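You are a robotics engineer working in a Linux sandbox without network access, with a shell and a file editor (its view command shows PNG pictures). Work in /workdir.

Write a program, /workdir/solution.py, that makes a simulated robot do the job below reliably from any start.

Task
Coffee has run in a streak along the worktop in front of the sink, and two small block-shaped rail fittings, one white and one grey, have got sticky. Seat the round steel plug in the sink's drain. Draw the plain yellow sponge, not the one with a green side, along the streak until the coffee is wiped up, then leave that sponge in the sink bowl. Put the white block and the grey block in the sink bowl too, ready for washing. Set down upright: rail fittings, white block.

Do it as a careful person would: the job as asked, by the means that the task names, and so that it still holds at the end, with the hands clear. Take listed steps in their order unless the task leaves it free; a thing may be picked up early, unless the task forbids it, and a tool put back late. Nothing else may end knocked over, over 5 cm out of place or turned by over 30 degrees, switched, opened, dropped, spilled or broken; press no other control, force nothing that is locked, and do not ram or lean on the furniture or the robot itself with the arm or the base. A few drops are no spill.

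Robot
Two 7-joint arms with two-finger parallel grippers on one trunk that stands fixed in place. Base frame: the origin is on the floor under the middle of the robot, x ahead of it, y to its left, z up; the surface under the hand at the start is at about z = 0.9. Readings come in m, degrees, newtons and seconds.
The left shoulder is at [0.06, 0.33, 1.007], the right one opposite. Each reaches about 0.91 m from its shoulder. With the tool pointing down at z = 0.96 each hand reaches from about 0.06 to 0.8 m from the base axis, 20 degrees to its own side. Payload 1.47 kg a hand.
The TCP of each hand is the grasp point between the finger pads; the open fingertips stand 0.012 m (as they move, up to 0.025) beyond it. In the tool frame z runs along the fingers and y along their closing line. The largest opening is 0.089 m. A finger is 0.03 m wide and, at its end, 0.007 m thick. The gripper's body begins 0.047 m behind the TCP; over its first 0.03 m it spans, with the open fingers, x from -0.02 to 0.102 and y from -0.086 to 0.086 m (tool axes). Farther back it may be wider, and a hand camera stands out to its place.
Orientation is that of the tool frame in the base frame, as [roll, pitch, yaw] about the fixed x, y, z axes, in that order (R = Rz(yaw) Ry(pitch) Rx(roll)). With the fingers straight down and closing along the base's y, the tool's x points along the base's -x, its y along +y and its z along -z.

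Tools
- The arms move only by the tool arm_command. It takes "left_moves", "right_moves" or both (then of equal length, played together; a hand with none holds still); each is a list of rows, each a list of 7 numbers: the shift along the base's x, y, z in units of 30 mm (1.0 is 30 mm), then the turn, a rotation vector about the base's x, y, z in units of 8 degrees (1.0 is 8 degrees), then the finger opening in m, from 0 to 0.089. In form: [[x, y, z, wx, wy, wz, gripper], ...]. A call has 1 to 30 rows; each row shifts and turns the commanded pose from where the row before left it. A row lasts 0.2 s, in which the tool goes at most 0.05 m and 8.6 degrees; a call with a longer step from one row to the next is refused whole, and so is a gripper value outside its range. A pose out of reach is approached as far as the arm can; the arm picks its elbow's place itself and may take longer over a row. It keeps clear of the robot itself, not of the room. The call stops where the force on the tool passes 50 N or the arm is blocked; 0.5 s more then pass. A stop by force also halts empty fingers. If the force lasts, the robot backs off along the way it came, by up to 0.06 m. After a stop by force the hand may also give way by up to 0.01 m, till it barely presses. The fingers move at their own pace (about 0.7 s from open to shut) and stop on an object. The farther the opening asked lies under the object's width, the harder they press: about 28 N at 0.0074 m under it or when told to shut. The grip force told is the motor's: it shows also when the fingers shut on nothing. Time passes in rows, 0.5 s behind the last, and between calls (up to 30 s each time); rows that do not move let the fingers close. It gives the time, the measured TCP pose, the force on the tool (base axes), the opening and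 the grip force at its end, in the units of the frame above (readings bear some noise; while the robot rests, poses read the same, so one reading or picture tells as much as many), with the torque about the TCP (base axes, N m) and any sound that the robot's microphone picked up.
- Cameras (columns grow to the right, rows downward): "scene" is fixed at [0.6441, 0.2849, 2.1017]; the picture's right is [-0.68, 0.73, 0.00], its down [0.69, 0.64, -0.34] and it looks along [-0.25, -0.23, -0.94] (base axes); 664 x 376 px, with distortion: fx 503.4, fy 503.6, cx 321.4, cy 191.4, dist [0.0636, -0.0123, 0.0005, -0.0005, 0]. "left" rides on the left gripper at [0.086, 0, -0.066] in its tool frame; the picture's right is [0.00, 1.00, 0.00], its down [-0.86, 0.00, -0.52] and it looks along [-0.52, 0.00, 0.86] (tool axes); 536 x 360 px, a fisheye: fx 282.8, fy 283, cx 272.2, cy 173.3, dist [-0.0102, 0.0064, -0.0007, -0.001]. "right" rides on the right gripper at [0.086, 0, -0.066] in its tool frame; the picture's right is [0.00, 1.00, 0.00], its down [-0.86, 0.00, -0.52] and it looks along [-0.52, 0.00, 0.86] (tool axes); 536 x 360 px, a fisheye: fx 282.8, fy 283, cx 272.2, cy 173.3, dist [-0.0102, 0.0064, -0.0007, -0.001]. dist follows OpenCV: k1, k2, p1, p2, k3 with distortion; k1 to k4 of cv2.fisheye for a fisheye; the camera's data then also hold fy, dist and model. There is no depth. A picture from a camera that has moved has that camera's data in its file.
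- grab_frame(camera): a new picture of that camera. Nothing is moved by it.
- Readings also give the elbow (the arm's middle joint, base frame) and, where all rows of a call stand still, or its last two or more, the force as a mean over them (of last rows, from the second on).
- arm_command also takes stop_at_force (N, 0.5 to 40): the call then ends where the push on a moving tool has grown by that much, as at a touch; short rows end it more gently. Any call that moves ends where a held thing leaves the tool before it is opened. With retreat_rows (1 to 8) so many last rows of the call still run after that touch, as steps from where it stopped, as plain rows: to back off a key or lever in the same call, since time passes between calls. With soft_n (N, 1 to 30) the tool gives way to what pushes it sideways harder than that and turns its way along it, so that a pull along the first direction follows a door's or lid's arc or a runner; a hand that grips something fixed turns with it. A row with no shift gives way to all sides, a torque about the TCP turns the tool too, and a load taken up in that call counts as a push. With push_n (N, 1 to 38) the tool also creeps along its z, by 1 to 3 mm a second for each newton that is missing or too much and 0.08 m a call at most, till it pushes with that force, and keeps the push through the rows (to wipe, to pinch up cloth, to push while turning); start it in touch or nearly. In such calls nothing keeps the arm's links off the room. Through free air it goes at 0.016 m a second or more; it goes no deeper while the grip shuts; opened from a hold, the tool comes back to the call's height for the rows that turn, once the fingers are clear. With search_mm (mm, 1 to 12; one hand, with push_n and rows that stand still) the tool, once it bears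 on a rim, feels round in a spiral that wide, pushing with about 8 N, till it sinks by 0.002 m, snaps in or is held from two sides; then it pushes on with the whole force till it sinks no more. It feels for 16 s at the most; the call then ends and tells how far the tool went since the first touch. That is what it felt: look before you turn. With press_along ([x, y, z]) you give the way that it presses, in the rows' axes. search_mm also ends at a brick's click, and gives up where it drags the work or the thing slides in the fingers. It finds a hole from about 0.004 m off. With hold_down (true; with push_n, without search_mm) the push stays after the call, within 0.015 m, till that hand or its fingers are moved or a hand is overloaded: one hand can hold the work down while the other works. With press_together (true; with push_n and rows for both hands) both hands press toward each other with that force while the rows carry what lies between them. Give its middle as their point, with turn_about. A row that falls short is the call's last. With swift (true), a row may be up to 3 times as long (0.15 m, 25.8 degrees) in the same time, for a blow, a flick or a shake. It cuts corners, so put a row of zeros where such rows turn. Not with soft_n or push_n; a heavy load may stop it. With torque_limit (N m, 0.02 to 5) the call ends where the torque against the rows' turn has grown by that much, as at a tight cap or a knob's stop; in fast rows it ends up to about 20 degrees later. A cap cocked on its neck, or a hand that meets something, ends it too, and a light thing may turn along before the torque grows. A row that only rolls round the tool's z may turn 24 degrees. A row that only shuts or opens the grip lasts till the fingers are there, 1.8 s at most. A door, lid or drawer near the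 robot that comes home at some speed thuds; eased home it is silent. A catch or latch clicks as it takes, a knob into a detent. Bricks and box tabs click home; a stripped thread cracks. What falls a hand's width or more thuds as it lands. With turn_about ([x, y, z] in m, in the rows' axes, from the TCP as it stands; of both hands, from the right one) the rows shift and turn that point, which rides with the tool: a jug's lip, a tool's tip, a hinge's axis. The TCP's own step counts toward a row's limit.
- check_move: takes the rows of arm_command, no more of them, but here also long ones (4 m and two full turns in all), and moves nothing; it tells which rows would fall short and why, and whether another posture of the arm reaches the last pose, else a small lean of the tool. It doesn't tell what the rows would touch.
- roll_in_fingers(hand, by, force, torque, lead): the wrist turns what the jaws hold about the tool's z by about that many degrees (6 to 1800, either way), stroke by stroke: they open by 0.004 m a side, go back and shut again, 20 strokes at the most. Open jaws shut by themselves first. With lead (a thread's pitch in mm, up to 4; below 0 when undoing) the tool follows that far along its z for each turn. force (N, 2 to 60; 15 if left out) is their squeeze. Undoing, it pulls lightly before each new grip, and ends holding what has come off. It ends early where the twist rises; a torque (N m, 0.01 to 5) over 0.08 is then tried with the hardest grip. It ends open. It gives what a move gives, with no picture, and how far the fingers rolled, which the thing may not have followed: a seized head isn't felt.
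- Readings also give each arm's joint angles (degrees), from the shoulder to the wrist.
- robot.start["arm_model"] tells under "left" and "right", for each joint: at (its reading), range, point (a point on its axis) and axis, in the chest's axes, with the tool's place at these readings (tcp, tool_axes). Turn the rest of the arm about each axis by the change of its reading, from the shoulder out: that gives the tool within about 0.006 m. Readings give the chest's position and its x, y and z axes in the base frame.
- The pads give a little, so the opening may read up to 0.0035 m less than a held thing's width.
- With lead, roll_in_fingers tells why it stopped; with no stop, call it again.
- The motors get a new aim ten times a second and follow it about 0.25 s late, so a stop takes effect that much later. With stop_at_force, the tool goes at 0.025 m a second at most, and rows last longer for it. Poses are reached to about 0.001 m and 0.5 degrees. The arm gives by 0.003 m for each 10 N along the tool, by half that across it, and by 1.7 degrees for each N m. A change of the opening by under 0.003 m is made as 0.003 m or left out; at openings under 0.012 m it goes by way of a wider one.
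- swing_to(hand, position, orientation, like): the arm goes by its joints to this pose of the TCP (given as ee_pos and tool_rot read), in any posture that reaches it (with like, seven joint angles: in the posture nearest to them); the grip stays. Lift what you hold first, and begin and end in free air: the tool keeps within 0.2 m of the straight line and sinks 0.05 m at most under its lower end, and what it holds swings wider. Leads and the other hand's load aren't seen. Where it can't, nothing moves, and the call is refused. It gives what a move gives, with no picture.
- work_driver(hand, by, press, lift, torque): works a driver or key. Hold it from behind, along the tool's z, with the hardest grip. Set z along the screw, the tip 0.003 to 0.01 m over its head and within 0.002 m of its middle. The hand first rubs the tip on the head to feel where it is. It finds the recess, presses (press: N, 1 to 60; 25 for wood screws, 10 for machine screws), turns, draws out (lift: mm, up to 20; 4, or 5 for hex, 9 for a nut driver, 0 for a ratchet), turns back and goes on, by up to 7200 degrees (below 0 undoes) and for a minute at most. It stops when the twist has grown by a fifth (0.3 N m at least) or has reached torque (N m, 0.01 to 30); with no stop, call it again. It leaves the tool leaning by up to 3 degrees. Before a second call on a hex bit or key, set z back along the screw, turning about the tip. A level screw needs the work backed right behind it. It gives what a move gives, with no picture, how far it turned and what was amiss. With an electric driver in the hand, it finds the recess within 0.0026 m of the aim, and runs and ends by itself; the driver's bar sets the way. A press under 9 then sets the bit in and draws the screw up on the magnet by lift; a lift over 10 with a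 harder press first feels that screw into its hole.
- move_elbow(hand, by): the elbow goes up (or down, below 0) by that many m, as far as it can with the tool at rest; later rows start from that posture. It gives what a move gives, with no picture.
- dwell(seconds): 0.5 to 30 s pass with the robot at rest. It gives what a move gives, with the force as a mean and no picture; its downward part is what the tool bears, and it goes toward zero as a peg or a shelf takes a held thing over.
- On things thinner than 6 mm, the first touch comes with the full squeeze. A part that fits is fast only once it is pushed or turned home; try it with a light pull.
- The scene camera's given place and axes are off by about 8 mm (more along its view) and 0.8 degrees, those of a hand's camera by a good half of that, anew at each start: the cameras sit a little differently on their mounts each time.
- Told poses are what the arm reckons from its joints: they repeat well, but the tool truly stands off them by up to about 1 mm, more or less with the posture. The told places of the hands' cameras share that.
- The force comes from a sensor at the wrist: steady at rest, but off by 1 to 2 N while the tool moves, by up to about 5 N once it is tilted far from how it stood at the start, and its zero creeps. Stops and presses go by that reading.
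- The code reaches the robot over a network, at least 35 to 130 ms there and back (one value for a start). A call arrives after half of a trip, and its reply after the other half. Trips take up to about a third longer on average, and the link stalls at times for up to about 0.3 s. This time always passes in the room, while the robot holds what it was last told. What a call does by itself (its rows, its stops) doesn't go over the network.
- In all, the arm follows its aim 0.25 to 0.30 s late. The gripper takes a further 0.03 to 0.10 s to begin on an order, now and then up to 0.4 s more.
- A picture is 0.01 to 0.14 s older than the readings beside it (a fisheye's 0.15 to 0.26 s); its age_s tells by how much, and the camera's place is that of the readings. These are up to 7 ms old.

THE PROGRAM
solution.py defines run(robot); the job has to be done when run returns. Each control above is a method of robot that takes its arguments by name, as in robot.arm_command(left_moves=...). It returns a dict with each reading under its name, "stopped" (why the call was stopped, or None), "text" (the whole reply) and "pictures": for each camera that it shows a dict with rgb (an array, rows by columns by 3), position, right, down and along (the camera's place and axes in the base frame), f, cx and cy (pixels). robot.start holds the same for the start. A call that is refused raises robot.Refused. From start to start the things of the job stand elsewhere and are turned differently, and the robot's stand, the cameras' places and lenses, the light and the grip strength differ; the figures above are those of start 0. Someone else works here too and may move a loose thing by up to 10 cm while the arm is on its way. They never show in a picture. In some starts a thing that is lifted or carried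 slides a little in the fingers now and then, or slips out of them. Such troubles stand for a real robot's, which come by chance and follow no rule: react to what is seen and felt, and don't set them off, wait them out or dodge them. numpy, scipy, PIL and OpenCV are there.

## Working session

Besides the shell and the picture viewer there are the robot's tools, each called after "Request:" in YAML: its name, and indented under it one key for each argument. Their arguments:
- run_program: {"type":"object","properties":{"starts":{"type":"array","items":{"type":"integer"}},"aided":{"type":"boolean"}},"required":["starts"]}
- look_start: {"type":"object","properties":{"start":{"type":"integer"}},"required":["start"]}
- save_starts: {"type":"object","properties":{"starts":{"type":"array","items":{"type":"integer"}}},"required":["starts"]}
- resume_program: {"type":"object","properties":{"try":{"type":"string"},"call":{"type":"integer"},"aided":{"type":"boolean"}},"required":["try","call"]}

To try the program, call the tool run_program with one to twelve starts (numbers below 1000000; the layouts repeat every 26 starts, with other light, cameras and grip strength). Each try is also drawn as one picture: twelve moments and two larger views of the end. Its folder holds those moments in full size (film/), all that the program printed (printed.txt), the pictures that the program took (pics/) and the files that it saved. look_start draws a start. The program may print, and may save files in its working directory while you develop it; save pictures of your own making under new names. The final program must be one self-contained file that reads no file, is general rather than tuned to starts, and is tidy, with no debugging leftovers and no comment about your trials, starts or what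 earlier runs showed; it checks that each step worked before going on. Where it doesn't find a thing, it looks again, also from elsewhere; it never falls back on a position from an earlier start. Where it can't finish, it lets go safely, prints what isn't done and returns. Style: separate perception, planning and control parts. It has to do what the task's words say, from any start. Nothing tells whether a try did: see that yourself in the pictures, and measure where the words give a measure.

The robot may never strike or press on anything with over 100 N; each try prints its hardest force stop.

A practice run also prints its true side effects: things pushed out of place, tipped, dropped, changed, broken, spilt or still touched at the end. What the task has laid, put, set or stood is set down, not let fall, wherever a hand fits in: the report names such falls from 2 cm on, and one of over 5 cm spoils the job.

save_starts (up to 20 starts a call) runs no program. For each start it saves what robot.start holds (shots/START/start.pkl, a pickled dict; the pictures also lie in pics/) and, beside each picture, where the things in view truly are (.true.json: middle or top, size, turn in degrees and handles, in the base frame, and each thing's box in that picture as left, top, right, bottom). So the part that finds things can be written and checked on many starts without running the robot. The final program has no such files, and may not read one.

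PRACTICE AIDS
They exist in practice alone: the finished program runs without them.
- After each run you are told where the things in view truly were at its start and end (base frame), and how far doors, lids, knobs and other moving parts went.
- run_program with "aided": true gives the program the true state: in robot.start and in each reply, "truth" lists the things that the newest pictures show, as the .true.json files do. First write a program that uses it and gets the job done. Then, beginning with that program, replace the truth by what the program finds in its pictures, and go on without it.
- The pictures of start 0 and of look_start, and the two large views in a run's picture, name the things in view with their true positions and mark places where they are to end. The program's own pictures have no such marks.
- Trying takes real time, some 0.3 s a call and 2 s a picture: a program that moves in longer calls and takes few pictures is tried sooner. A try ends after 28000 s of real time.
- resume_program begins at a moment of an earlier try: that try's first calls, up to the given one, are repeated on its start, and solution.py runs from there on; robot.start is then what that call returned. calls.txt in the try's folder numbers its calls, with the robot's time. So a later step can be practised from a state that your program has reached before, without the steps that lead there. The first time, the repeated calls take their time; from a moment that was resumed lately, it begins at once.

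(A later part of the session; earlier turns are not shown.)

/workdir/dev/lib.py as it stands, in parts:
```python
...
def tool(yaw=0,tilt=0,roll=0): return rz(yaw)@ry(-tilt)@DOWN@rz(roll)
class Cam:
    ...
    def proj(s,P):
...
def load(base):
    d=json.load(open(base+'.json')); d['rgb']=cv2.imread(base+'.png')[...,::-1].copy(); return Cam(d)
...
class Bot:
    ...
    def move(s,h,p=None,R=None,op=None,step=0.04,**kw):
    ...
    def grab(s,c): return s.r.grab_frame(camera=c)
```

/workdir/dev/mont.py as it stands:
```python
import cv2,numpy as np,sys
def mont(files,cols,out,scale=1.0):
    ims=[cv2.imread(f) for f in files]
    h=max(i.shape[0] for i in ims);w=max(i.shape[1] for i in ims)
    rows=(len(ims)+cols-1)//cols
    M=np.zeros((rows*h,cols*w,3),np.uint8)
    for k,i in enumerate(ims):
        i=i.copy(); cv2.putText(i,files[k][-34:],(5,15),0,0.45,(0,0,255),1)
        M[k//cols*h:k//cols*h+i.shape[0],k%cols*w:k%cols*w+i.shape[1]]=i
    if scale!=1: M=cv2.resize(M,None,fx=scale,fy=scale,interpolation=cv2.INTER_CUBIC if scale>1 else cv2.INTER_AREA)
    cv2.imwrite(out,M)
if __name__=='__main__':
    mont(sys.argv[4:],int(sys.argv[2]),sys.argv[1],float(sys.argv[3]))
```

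View /workdir/dev/m1.png

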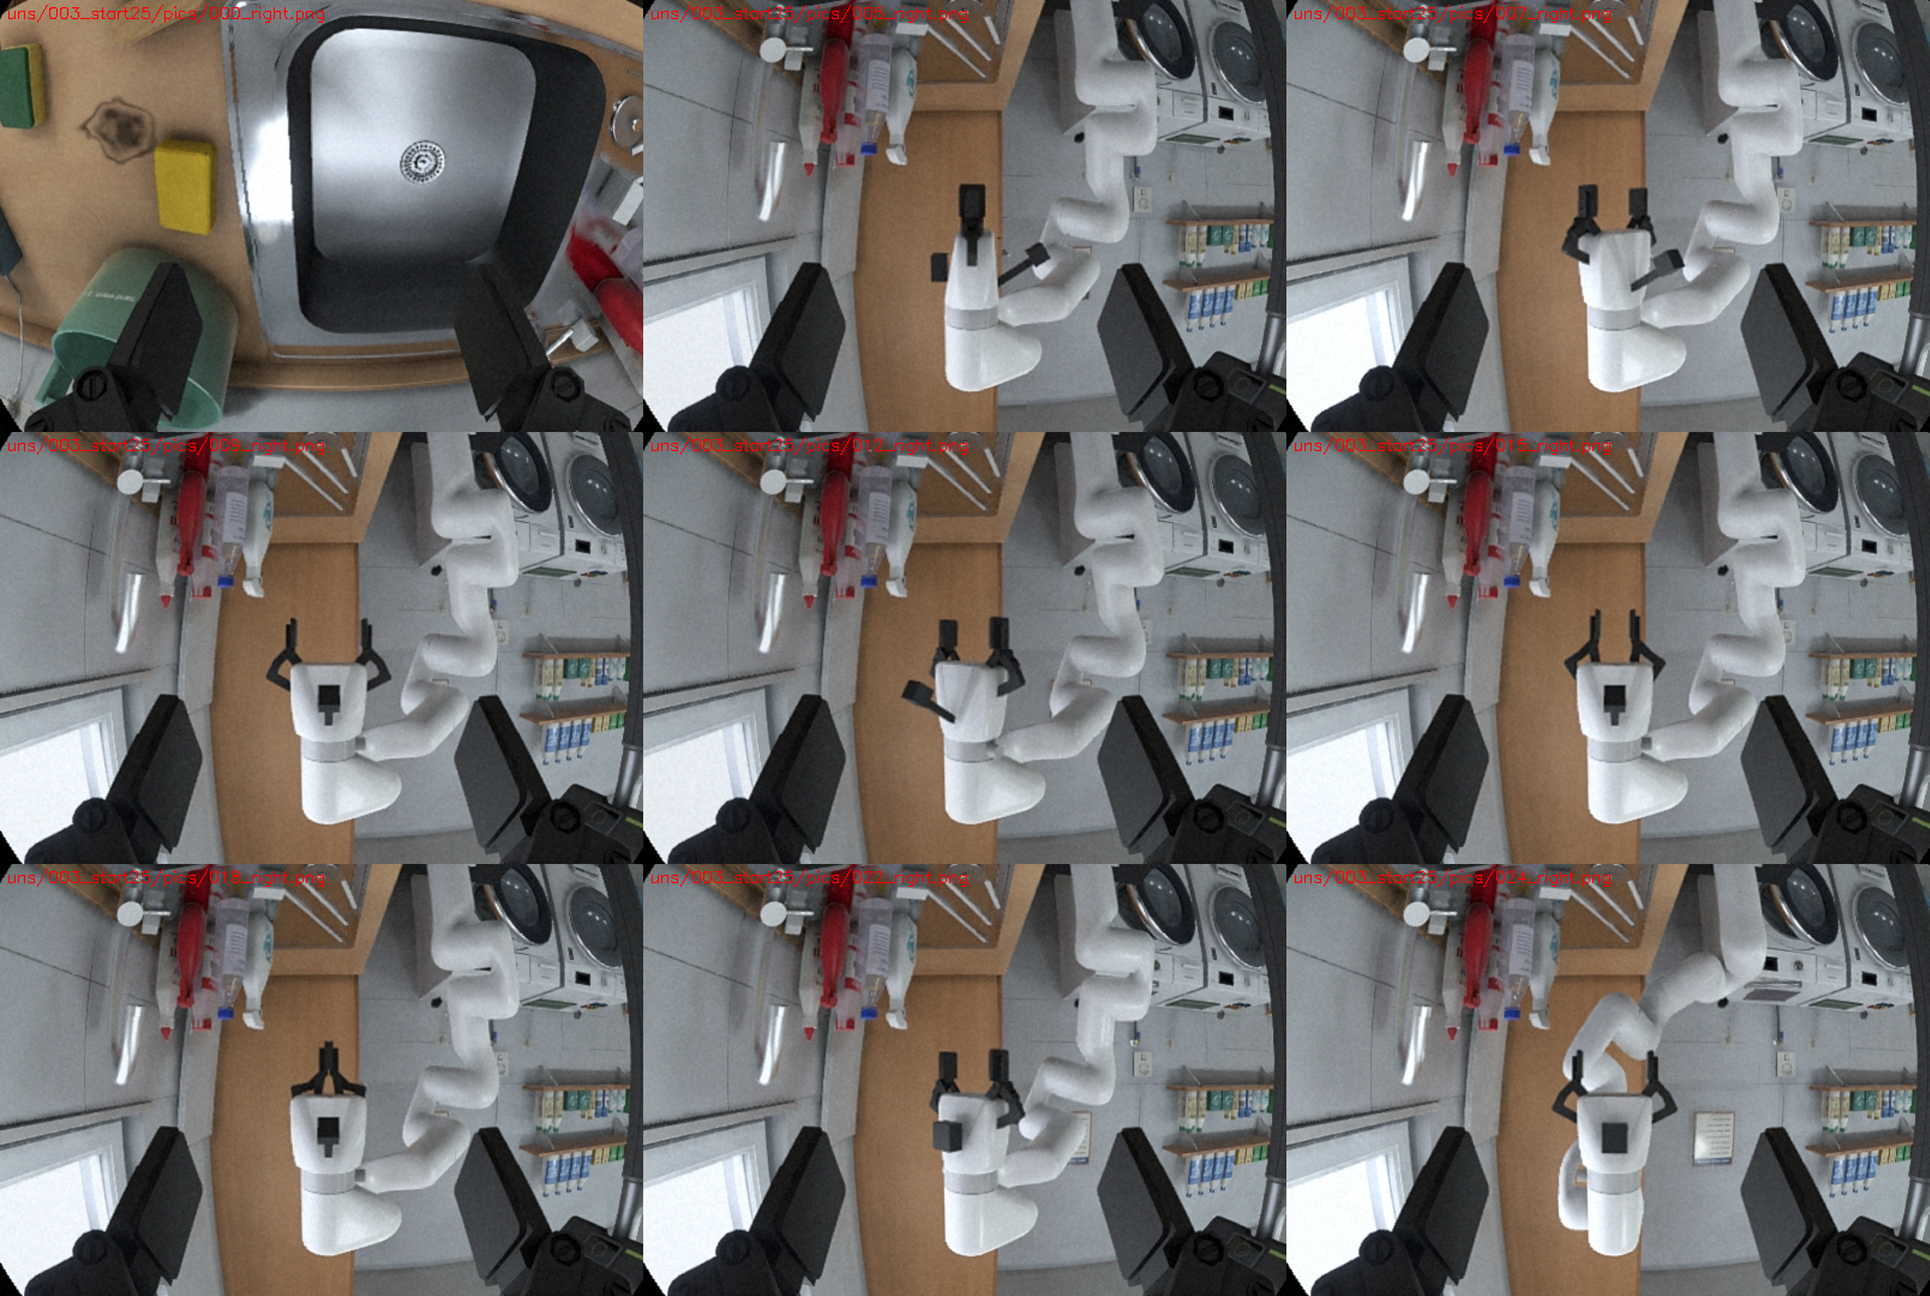

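```bash
cd /workdir; cat > dev/viz.py <<'E'
import sys; sys.path.insert(0,'/workdir/dev')
from lib import *
def rect(cam,o,u,v,ur,vr,res=0.0005,grid=0.02,gamma=1.0):
    us=np.arange(ur[0],ur[1],res*np.sign(ur[1]-ur[0]));vs=np.arange(vr[0],vr[1],res*np.sign(vr[1]-vr[0]))
    U,V=np.meshgrid(us,vs);P=np.array(o)+U[...,None]*np.array(u,float)+V[...,None]*np.array(v,float)
    m=cam.proj(P).astype(np.float32)
    im=cv2.remap(cam.rgb[...,::-1].copy(),m[...,0],m[...,1],cv2.INTER_CUBIC)
    if gamma!=1: im=(255*(im/255.)**gamma).astype(np.uint8)
    if grid:
        ov=im.copy()
        for g in np.arange(np.ceil(min(ur)/grid),np.floor(max(ur)/grid)+1)*grid:
            i=int(np.argmin(abs(us-g)));cv2.line(ov,(i,0),(i,im.shape[0]),(0,255,0),1);cv2.putText(im,'%d'%round(g*1000),(i-10,12),0,0.35,(0,0,255),1)
        for g in np.arange(np.ceil(min(vr)/grid),np.floor(max(vr)/grid)+1)*grid:
            i=int(np.argmin(abs(vs-g)));cv2.line(ov,(0,i),(im.shape[1],i),(0,255,0),1);cv2.putText(im,'%d'%round(g*1000),(0,i+4),0,0.35,(0,0,255),1)
        im=cv2.addWeighted(im,0.8,ov,0.2,0)
    return im
E
cat > dev/t.py <<'E'
from viz import *
ims=[]
for n in ('005','009','015','018'):
    c=load(f'runs/003_start25/pics/{n}_right')
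    ims.append(rect(c,[0.3297,0.15,1.25],[1,0,0],[0,0,1],(-0.125,0.115),(0.33,-0.04),gamma=0.7))
cv2.imwrite('dev/m1.png',np.hstack(ims))
E
python3 dev/t.py
```

```text
(no output)
```

View /workdir/dev/m1.png

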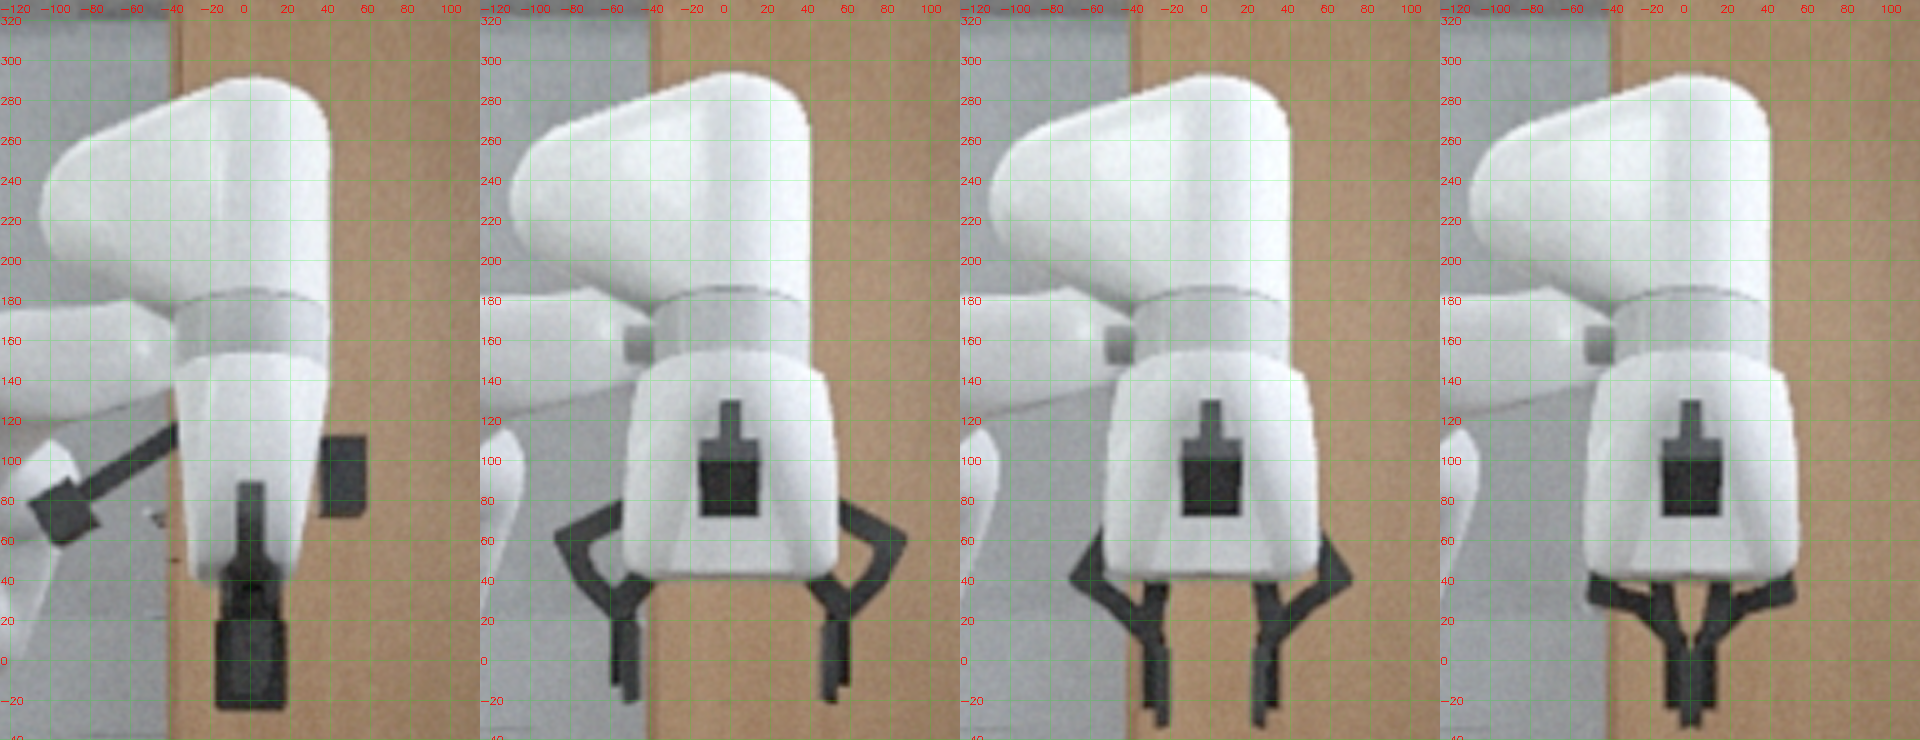

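```bash
cd /workdir; cat > dev/e1.py <<'E'
def run(robot):
    b=Bot(robot)
    b.move('right',[0.30,-0.14,1.12],tool(0,-15)); b.move('right'); b.grab('right')
    b.move('right',[0.28,-0.25,1.12],tool(0,-15)); b.move('right'); b.grab('right')
    b.move('right',[0.36,-0.30,1.12],tool(0,-15)); b.move('right'); b.grab('right')
    b.move('right',[0.28,-0.33,1.2],tool(0,0))
    def v(p,R):
        b.move('left',p,R); b.move('left'); b.grab('left')
    v([0.35,0.2,1.32],tool())
    v([0.5,0.22,1.33],tool(0,-10))
    v([0.62,0.22,1.33],tool(0,-15))
    v([0.62,0.42,1.30],tool(0,-15))
    v([0.45,0.5,1.30],tool(0,-10))
    v([0.33,0.5,1.25],tool(-25,10))
    v([0.33,0.5,1.08],tool(-25,30))
    v([0.33,0.35,1.08],tool(0,35))
    v([0.36,0.22,1.08],tool(0,35))
    v([0.36,0.05,1.08],tool(20,35))
    v([0.42,-0.05,1.08],tool(45,35))
    v([0.36,0.1,1.08],tool(0,0))
    v([0.36,0.228,0.98],tool(0,0))
    v([0.345,0.228,0.95],tool(0,0))
    v([0.36,0.228,1.0],tool(0,0))
    v([0.46,0.0,1.0],tool(0,0))
    v([0.485,0.0,0.85],tool(0,0))
    v([0.46,0.0,1.0],tool(0,0))
    b.grab('scene')
E
cat dev/lib.py dev/e1.py > solution.py
```

```text
(no output)
```

Request:
run_program:
  starts: [25]

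```text
start 25: the program ran to its end; ended at 58 s after 65 calls; force stops 0; side effects: none; picture: runs/004_start25/film.png
truly, at the start (base frame, m): sink plug middle [0.345, 0.228, 0.912], turned -90.0 degrees; sink drain top [0.485, -0.001, 0.754], turned -90.0 degrees; yellow sponge middle [0.44, -0.29, 0.916]; sink bowl top [0.485, -0.001, 0.754], turned -90.0 degrees; rail bracket middle [0.439, 0.234, 0.926], turned 163.0 degrees; rail end block middle [0.737, 0.336, 0.927], turned 57.0 degrees; lid middle [0.538, 0.344, 1.153], turned -76.0 degrees; white edging strip middle [0.288, 0.317, 0.906], turned -75.0 degrees; white edging strip middle [0.335, 0.358, 0.906], turned -66.0 degrees; ironing water bottle middle [0.538, 0.344, 1.031], turned -76.0 degrees; nail brush middle [0.26, -0.29, 0.917], turned -75.0 degrees; limescale spray trigger middle [0.495, 0.472, 1.129], turned to -0.0 degrees (shut 0.0, open 24.0); limescale spray middle [0.5, 0.436, 1.036], turned -82.0 degrees; white edging strip middle [0.366, 0.421, 0.906], turned -66.0 degrees; degreaser spray trigger middle [0.631, 0.327, 1.099], turned to -0.0 degrees (shut 0.0, open 24.0); degreaser spray middle [0.635, 0.358, 1.018], turned 82.0 degrees
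truly, at the end (base frame, m): sink plug middle [0.345, 0.228, 0.912], turned -90.0 degrees; sink drain top [0.485, -0.001, 0.754], turned -90.0 degrees; yellow sponge middle [0.44, -0.29, 0.916]; sink bowl top [0.485, -0.001, 0.754], turned -90.0 degrees; rail bracket middle [0.439, 0.234, 0.926], turned 163.0 degrees; rail end block middle [0.737, 0.336, 0.927], turned 57.0 degrees; sink tap lever middle [0.668, 0.151, 0.992], turned to -0.0 degrees (shut 0.0, open 60.0); nail brush middle [0.26, -0.29, 0.917], turned -75.0 degrees; sponge middle [0.3, -0.5, 0.916]; ironing water bottle middle [0.538, 0.344, 1.031], turned -76.0 degrees; white edging strip middle [0.288, 0.317, 0.906], turned -75.0 degrees; degreaser spray trigger middle [0.631, 0.327, 1.099], turned to -0.0 degrees (shut 0.0, open 24.0); lid middle [0.538, 0.344, 1.153], turned -76.0 degrees; white edging strip middle [0.335, 0.358, 0.906], turned -66.0 degrees; crank washer crank middle [0.64, -0.401, 1.057], turned to 0.0 degrees (shut 0.0, open 360.0); degreaser spray middle [0.635, 0.358, 1.018], turned 82.0 degrees
truly, parts that move: limescale spray trigger turns from 0 (shut) to 24 (open) degrees: -0 at the start, -0 to -0 on the way, -0 at the end; degreaser spray trigger turns from 0 (shut) to 24 (open) degrees: -0 at the start, -0 to -0 on the way, -0 at the end; crank washer crank turns from 0 (shut) to 360 (open) degrees: 0 at the start, 0 to 0 on the way, 0 at the end; sink tap lever turns from 0 (shut) to 60 (open) degrees: -0 at the start, -0 to -0 on the way, -0 at the end
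8 -0.0495  1.0805] at [ 0.4198 -0.0496  1.0801] rot err 0.2 J [-88.8, -15.8, 144.5, 87.2, -25.2, 87.4, -76.3] F [0.1, 0.0, 0.3] op 0.0889 0.1 None []
left -> [0.36 0.1  1.08] at [0.3599 0.0996 1.0805] rot err 0.2 J [-87.9, 28.6, 138.0, 117.2, -18.8, 85.0, -124.3] F [0.1, -0.2, 0.0] op 0.0889 0.0 None []
left -> [0.3599 0.0996 1.0805] at [0.3599 0.0995 1.0804] rot err 0.1 J [-87.9, 28.6, 138.1, 117.2, -18.8, 85.0, -124.2] F [0.1, -0.2, -0.1] op 0.0889 0.1 None []
left -> [0.36  0.228 0.98 ] at [0.359  0.2284 0.979 ] rot err 0.3 J [-103.1, 48.0, 134.4, 141.4, -32.8, 78.3, -129.9] F [0.1, -0.4, 0.4] op 0.0889 0.1 None []
left -> [0.359  0.2284 0.979 ] at [0.3593 0.2281 0.9795] rot err 0.1 J [-103.1, 47.8, 134.4, 141.3, -32.8, 78.3, -129.8] F [0.2, -0.4, 0.4] op 0.0889 0.1 None []
left -> [0.345 0.228 0.95 ] at [0.3457 0.2283 0.9509] rot err 0.4 J [-103.6, 49.4, 133.1, 146.6, -35.0, 75.4, -128.3] F [0.0, 0.1, 0.2] op 0.0889 0.1 None []
left -> [0.3457 0.2283 0.9509] at [0.3455 0.2284 0.9508] rot err 0.0 J [-103.6, 49.4, 133.2, 146.7, -35.0, 75.4, -128.3] F [0.4, -0.2, 0.1] op 0.0889 0.0 None []
left -> [0.36  0.228 1.   ] at [0.3601 0.2283 0.9993] rot err 0.2 J [-102.6, 47.9, 135.9, 138.5, -31.5, 81.4, -130.6] F [0.3, 0.2, 0.3] op 0.0889 0.1 None []
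left -> [0.3601 0.2283 0.9993] at [0.3605 0.2282 0.9994] rot err 0.0 J [-102.5, 47.8, 135.9, 138.4, -31.5, 81.4, -130.6] F [0.2, 0.2, 0.4] op 0.0889 0.1 None []
left -> [0.46 0.   1.  ] at [ 4.6020e-01 -3.0000e-04  1.0001e+00] rot err 0.4 J [-81.8, -18.6, 112.8, 100.7, 18.2, 72.9, -153.3] F [0.6, -0.5, 0.2] op 0.0889 0.1 None []
left -> [ 4.6020e-01 -3.0000e-04  1.0001e+00] at [ 4.5990e-01 -1.0000e-04  1.0002e+00] rot err 0.2 J [-81.6, -18.2, 112.7, 101.0, 18.0, 72.6, -153.1] F [0.4, -0.4, 0.1] op 0.0889 0.0 None []
left -> [0.485 0.    0.85 ] at [ 4.854e-01 -1.000e-04  8.498e-01] rot err 0.4 J [-93.7, -33.7, 124.3, 108.2, 33.4, 56.3, -164.8] F [0.9, -0.2, 0.3] op 0.0889 0.0 None []
left -> [ 4.854e-01 -1.000e-04  8.498e-01] at [4.847e-01 2.000e-04 8.498e-01] rot err 0.1 J [-93.5, -33.5, 124.2, 108.6, 33.4, 56.0, -164.8] F [0.5, -0.6, 0.0] op 0.0889 0.2 None []
left -> [0.46 0.   1.  ] at [ 4.6030e-01 -1.0000e-04  1.0006e+00] rot err 0.2 J [-81.5, -18.6, 112.5, 100.7, 17.9, 72.8, -153.1] F [0.1, 0.0, 0.1] op 0.0889 0.1 None []
left -> [ 4.6030e-01 -1.0000e-04  1.0006e+00] at [ 4.6010e-01 -3.0000e-04  1.0004e+00] rot err 0.1 J [-81.5, -18.6, 112.6, 100.7, 17.9, 72.8, -153.1] F [0.1, -0.1, 0.0] op 0.0889 0.0 None []
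```

```bash
cd /workdir; F=(runs/004_start25/pics/*left.png); echo ${F[@]##*/}; python3 dev/mont.py dev/m1.png 3 1.2 ${F[@]:1:9};  python3 dev/mont.py dev/m2.png 3 1.2 ${F[@]:10:2} ${F[@]:13:2} ${F[@]:16:2} runs/004_start25/pics/0{04,07,10}_right.png; ls runs/004_start25/pics/*right.png; awk 'NR%2==0' runs/004_start25/printed.txt | sed 's/.*at \[/[/; s/F \[.*//' | head -16
```

```text
000_left.png 014_left.png 018_left.png 021_left.png 024_left.png 028_left.png 032_left.png 035_left.png 039_left.png 042_left.png 046_left.png 049_left.png 053_left.png 056_left.png 060_left.png 063_left.png 067_left.png 070_left.png 074_left.png
runs/004_start25/pics/000_right.png
runs/004_start25/pics/003_right.png
runs/004_start25/pics/006_right.png
runs/004_start25/pics/010_right.png
[ 0.3005 -0.1395  1.1198] rot err 0.1 J [64.4, -24.3, -24.5, 111.9, 0.2, 101.6, -137.2] 
[ 0.2794 -0.2501  1.1201] rot err 0.1 J [58.5, -39.6, -26.6, 119.9, -7.7, 108.4, -142.5] 
[ 0.3604 -0.3004  1.1202] rot err 0.2 J [61.8, -29.4, -41.2, 109.2, -12.5, 107.5, -155.6] 
[0.35   0.2006 1.3206] rot err 0.1 J [68.3, -11.0, -33.1, 62.8, -7.3, 126.0, -148.6] 
[0.4114 0.2074 1.3237] rot err 6.1 J [39.7, 19.8, -50.3, 26.2, 24.2, 142.3, -170.2] 
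[0.4118 0.2087 1.3238] rot err 11.0 J [36.6, 21.3, -50.0, 23.0, 26.8, 143.9, -170.1] 
[0.4124 0.2097 1.3238] rot err 11.1 J [36.5, 21.3, -50.0, 23.1, 26.8, 143.8, -170.2] 
[0.4334 0.3698 1.3088] rot err 2.5 J [-21.6, 23.8, 47.8, 21.8, -25.8, 146.0, -176.3] 
[0.3313 0.4988 1.2502] rot err 0.2 J [-93.4, 66.3, 152.6, 87.5, -50.8, 136.1, -175.2] 
[0.33   0.5001 1.0796] rot err 0.2 J [-104.2, 112.3, 152.7, 133.4, -61.5, 119.3, -173.8] 
[0.3298 0.3499 1.0802] rot err 0.5 J [-107.0, 96.1, 157.0, 153.7, -57.7, 100.3, -129.7] 
[0.3605 0.2195 1.0794] rot err 0.2 J [-94.7, 70.5, 153.0, 149.1, -58.7, 86.7, -109.8] 
[0.3607 0.0496 1.0805] rot err 0.4 J [-84.2, 24.1, 152.1, 124.8, -46.8, 81.1, -80.0] 
[ 0.4208 -0.0495  1.0805] rot err 0.2 J [-88.9, -16.1, 144.4, 86.8, -25.0, 87.6, -76.3] 
[0.3599 0.0996 1.0805] rot err 0.2 J [-87.9, 28.6, 138.0, 117.2, -18.8, 85.0, -124.3] 
[0.359  0.2284 0.979 ] rot err 0.3 J [-103.1, 48.0, 134.4, 141.4, -32.8, 78.3, -129.9] [ WARN:0@0.050] global loadsave.cpp:275 findDecoder imread_('runs/004_start25/pics/004_right.png'): can't open/read file: check file path/integrity
[ WARN:0@0.050] global loadsave.cpp:275 findDecoder imread_('runs/004_start25/pics/007_right.png'): can't open/read file: check file path/integrity
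Traceback (most recent call last):
  File "/workdir/dev/mont.py", line 13, in <module>
    mont(sys.argv[4:],int(sys.argv[2]),sys.argv[1],float(sys.argv[3]))
    ~~~~^^^^^^^^^^^^^^^^^^^^^^^^^^^^^^^^^^^^^^^^^^^^^^^^^^^^^^^^^^^^^^
  File "/workdir/dev/mont.py", line 4, in mont
    h=max(i.shape[0] for i in ims);w=max(i.shape[1] for i in ims)
  File "/workdir/dev/mont.py", line 4, in <genexpr>
    h=max(i.shape[0] for i in ims);w=max(i.shape[1] for i in ims)
          ^^^^^^^
AttributeError: 'NoneType' object has no attribute 'shape'
```

View /workdir/dev/m1.png

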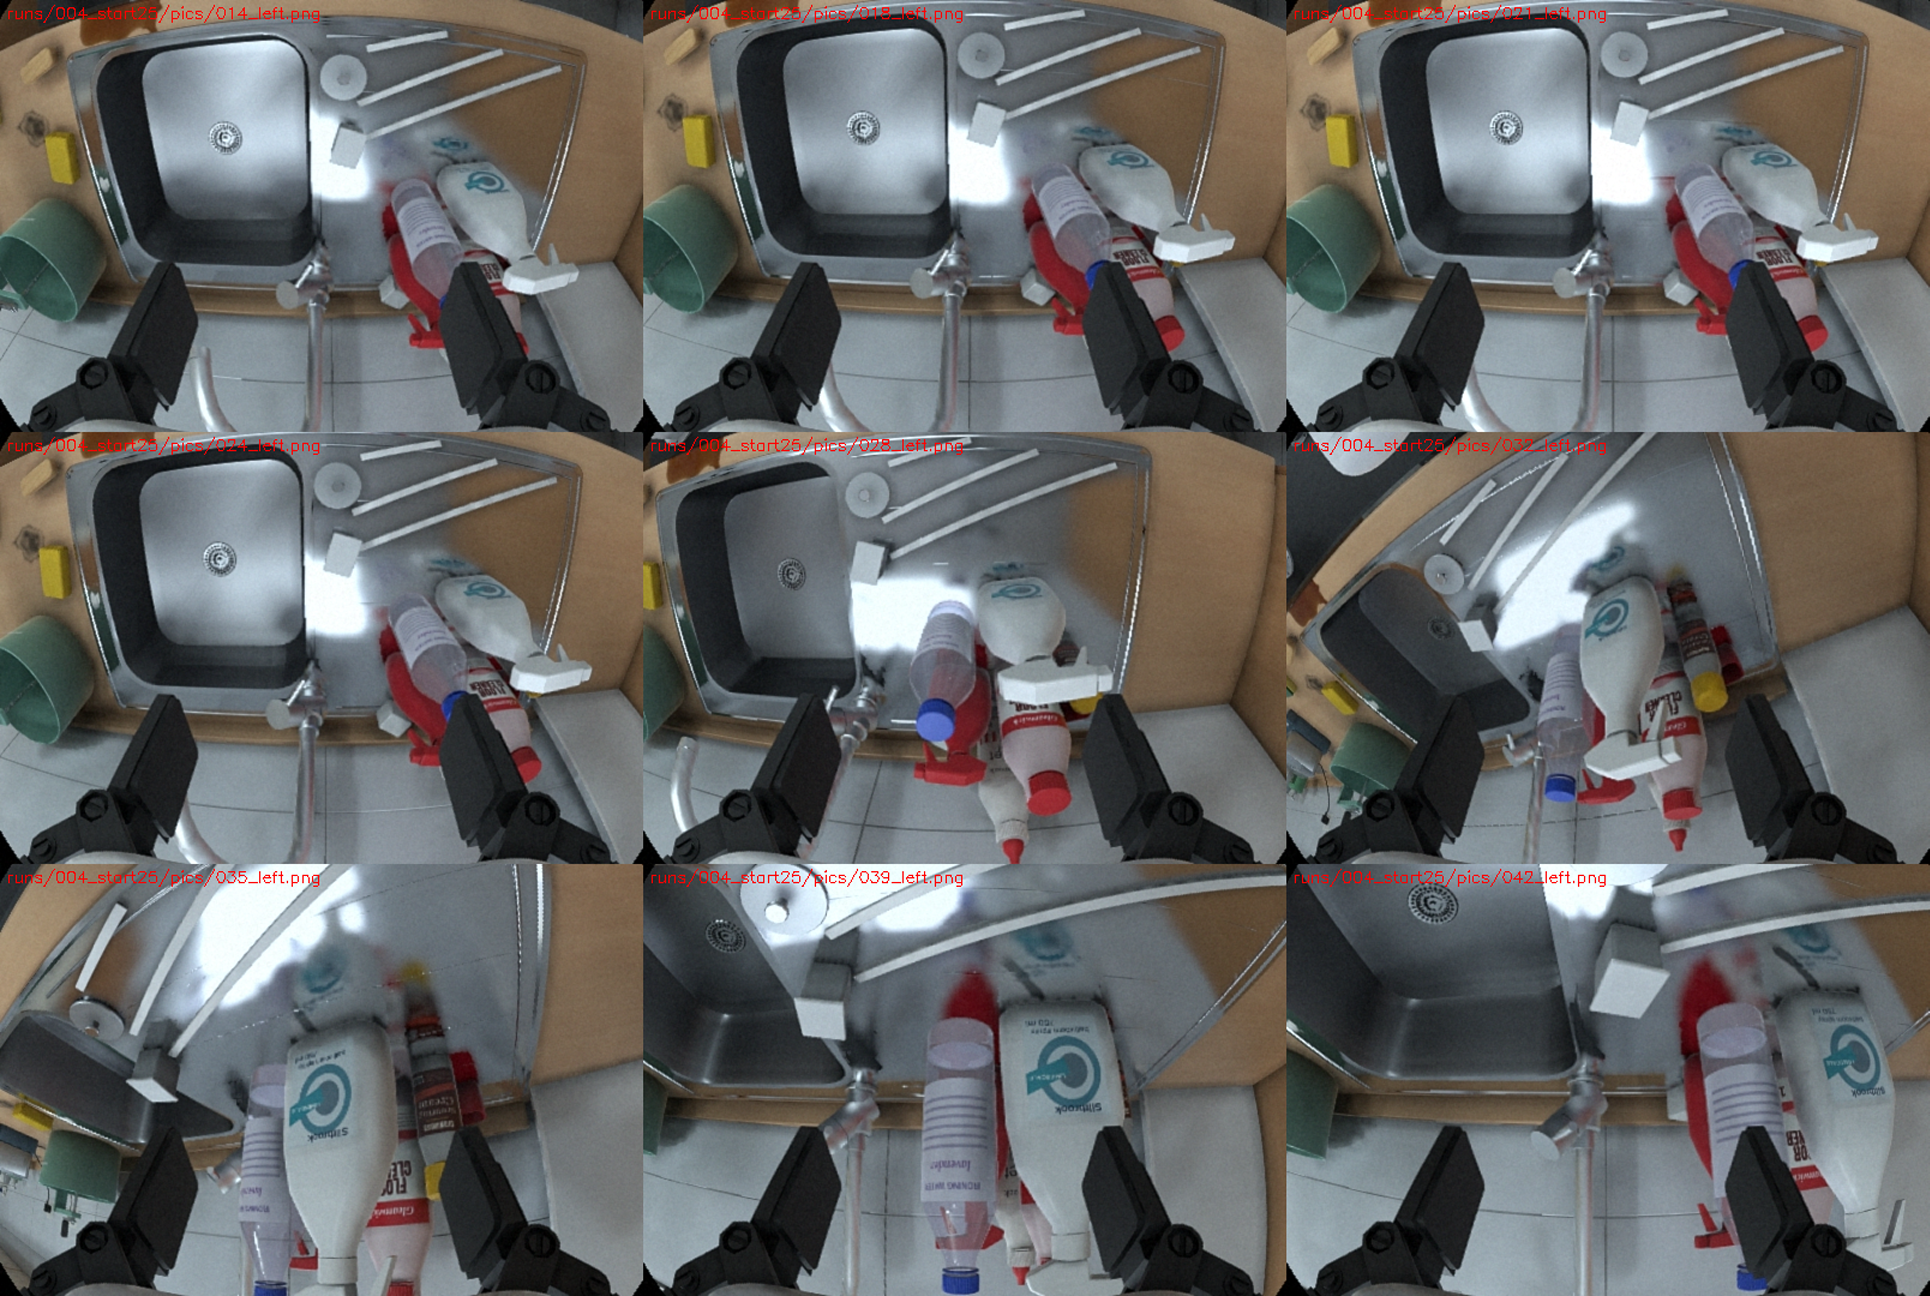

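View /workdir/dev/m2.png

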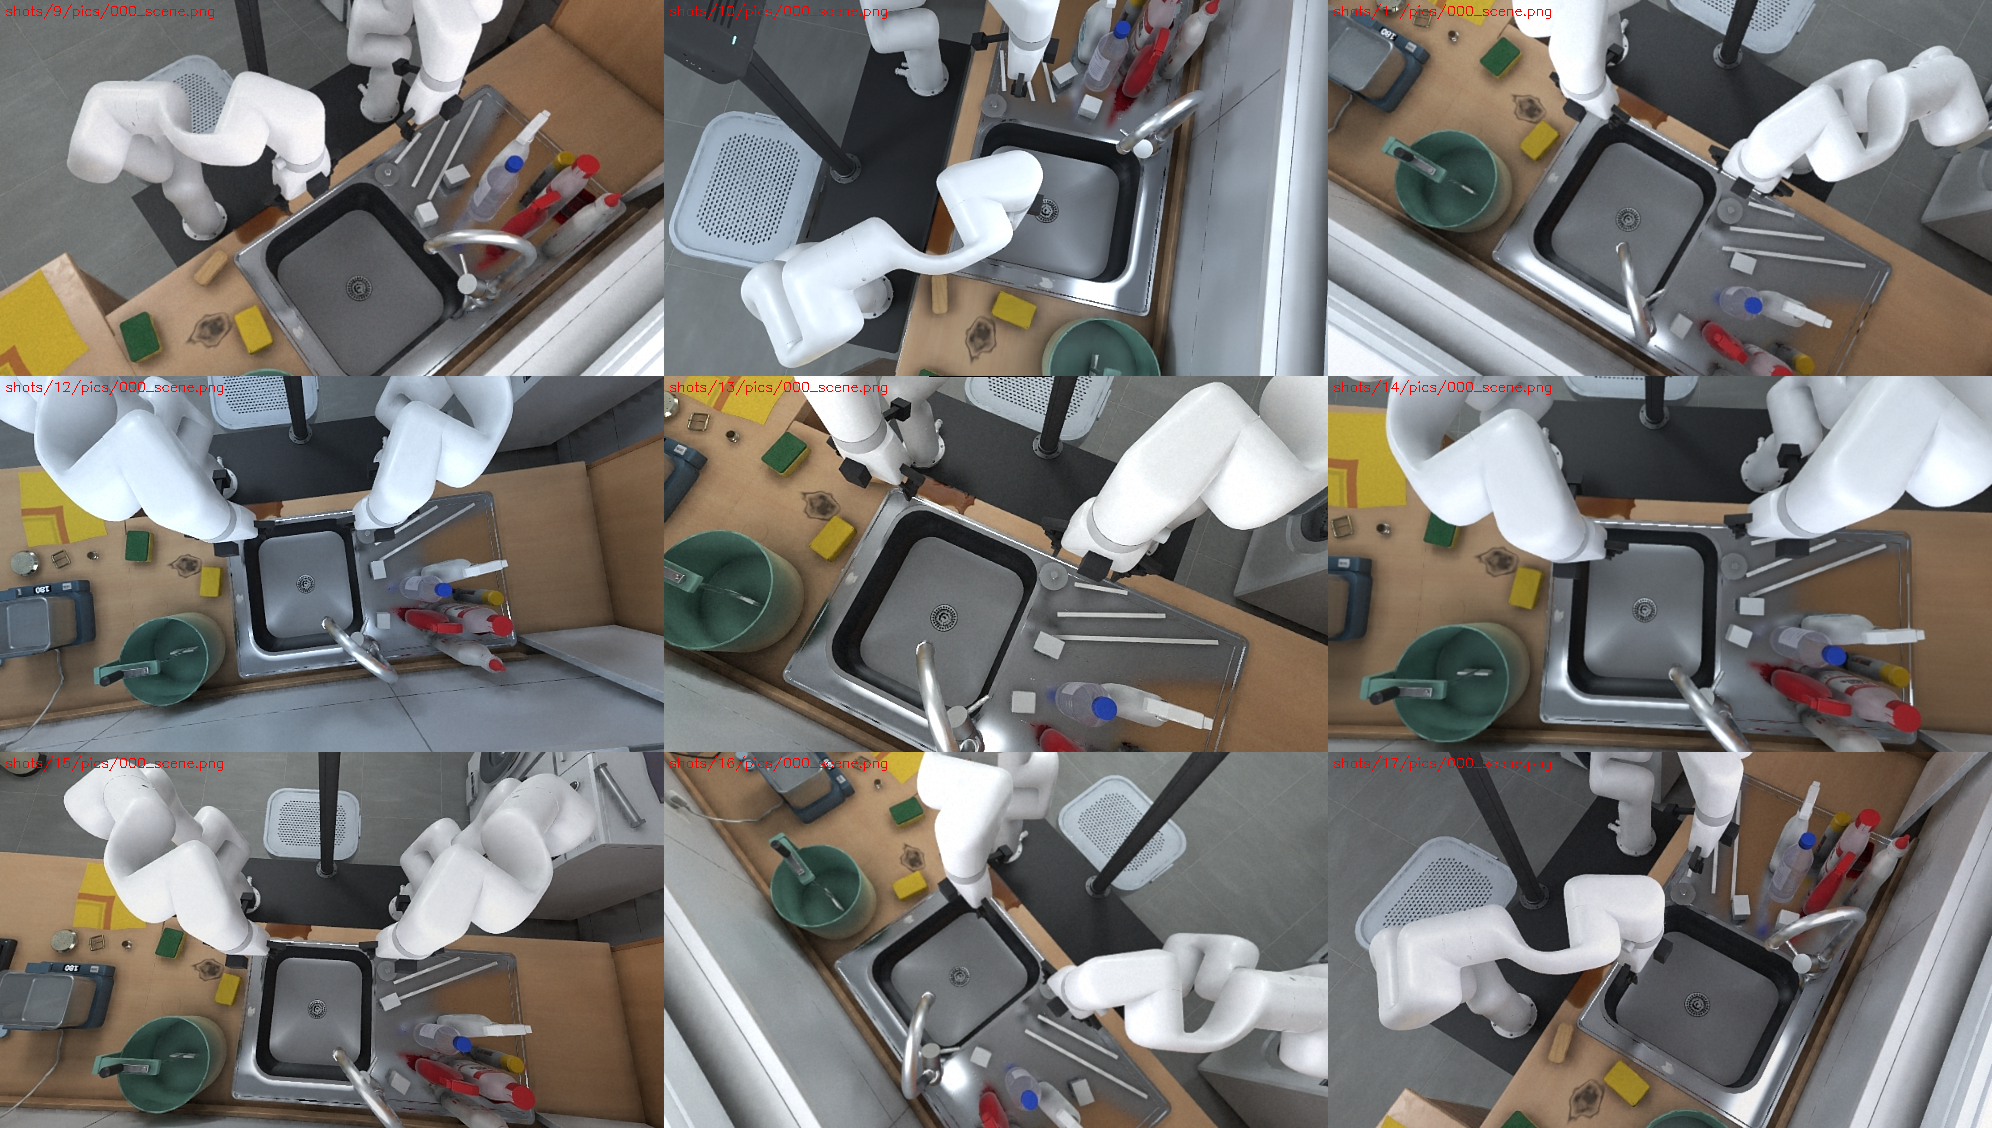

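```bash
cd /workdir; F=(runs/004_start25/pics/*left.png); python3 dev/mont.py dev/m2.png 3 1.2 ${F[@]:10:2} ${F[@]:13:2} ${F[@]:16:2} runs/004_start25/pics/0{03,06,10}_right.png
```

```text
(no output)
```

View /workdir/dev/m2.png

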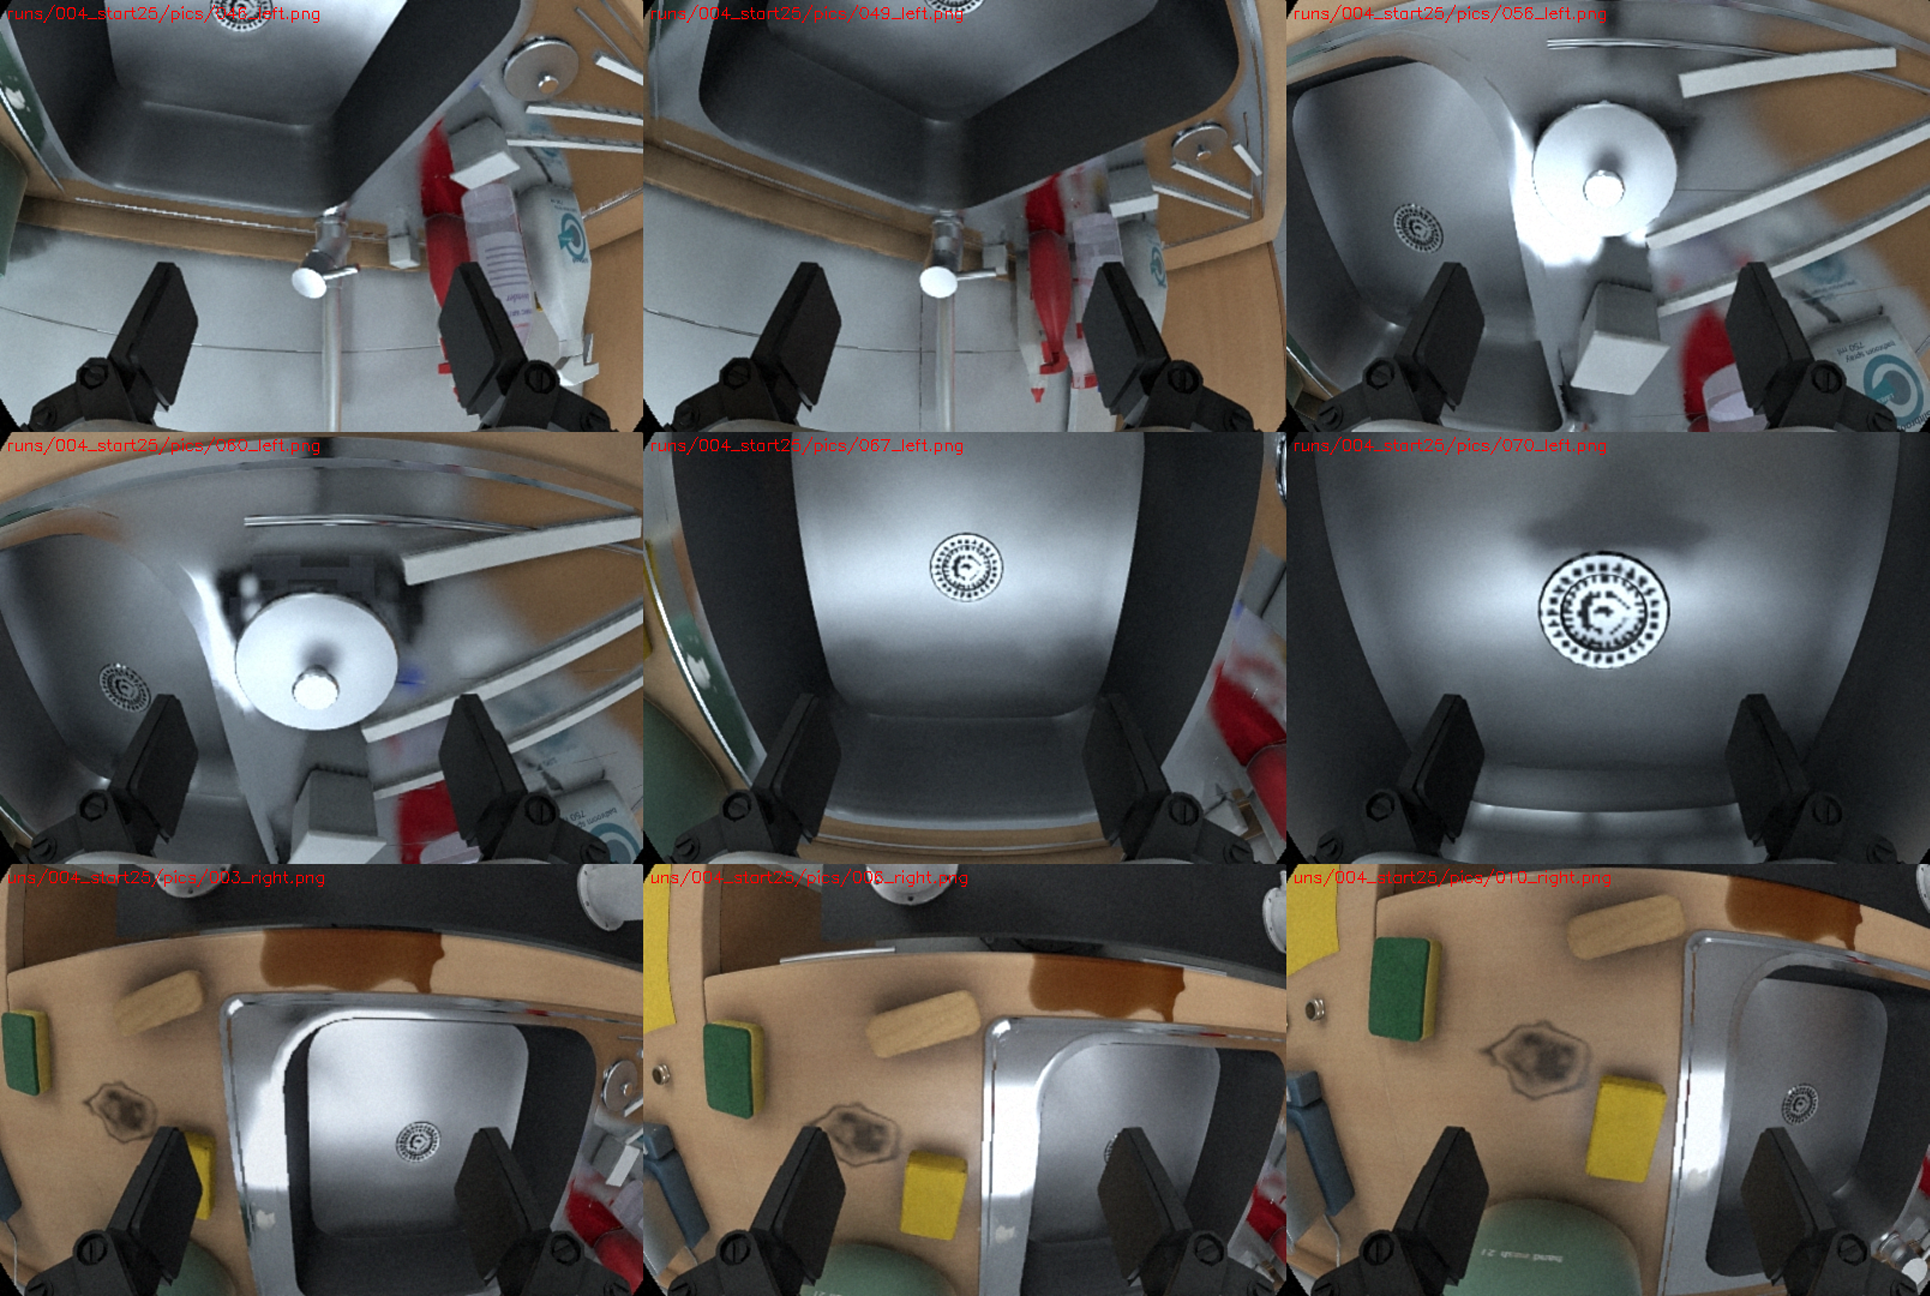

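```bash
cd /workdir; cat > dev/t.py <<'E'
from viz import *
D='runs/004_start25/pics/'
ims=[]
for n in ('070_left','067_left','014_left','003_right'):
    c=load(D+n)
    ims.append(rect(c,[0.485,-0.001,0.754],[0,1,0],[1,0,0],(-0.05,0.05),(-0.05,0.05),res=0.00025,grid=0.01))
a=np.hstack(ims)
ims=[]
for n in ('060_left','056_left','046_left','039_left'):
    c=load(D+n)
    ims.append(rect(c,[0.345,0.228,0.908],[0,1,0],[1,0,0],(-0.05,0.05),(-0.05,0.05),res=0.00025,grid=0.01))
b=np.hstack(ims)
c=load(D+'006_right')
cc=rect(c,[0,0,0.9],[0,1,0],[1,0,0],(-0.56,0.08),(0.18,0.32),res=0.0004,grid=0.02)
cv2.imwrite('dev/m1.png',np.vstack([a,b,cc[:,:a.shape[1]]]))
E
python3 dev/t.py
```

```text
(no output)
```

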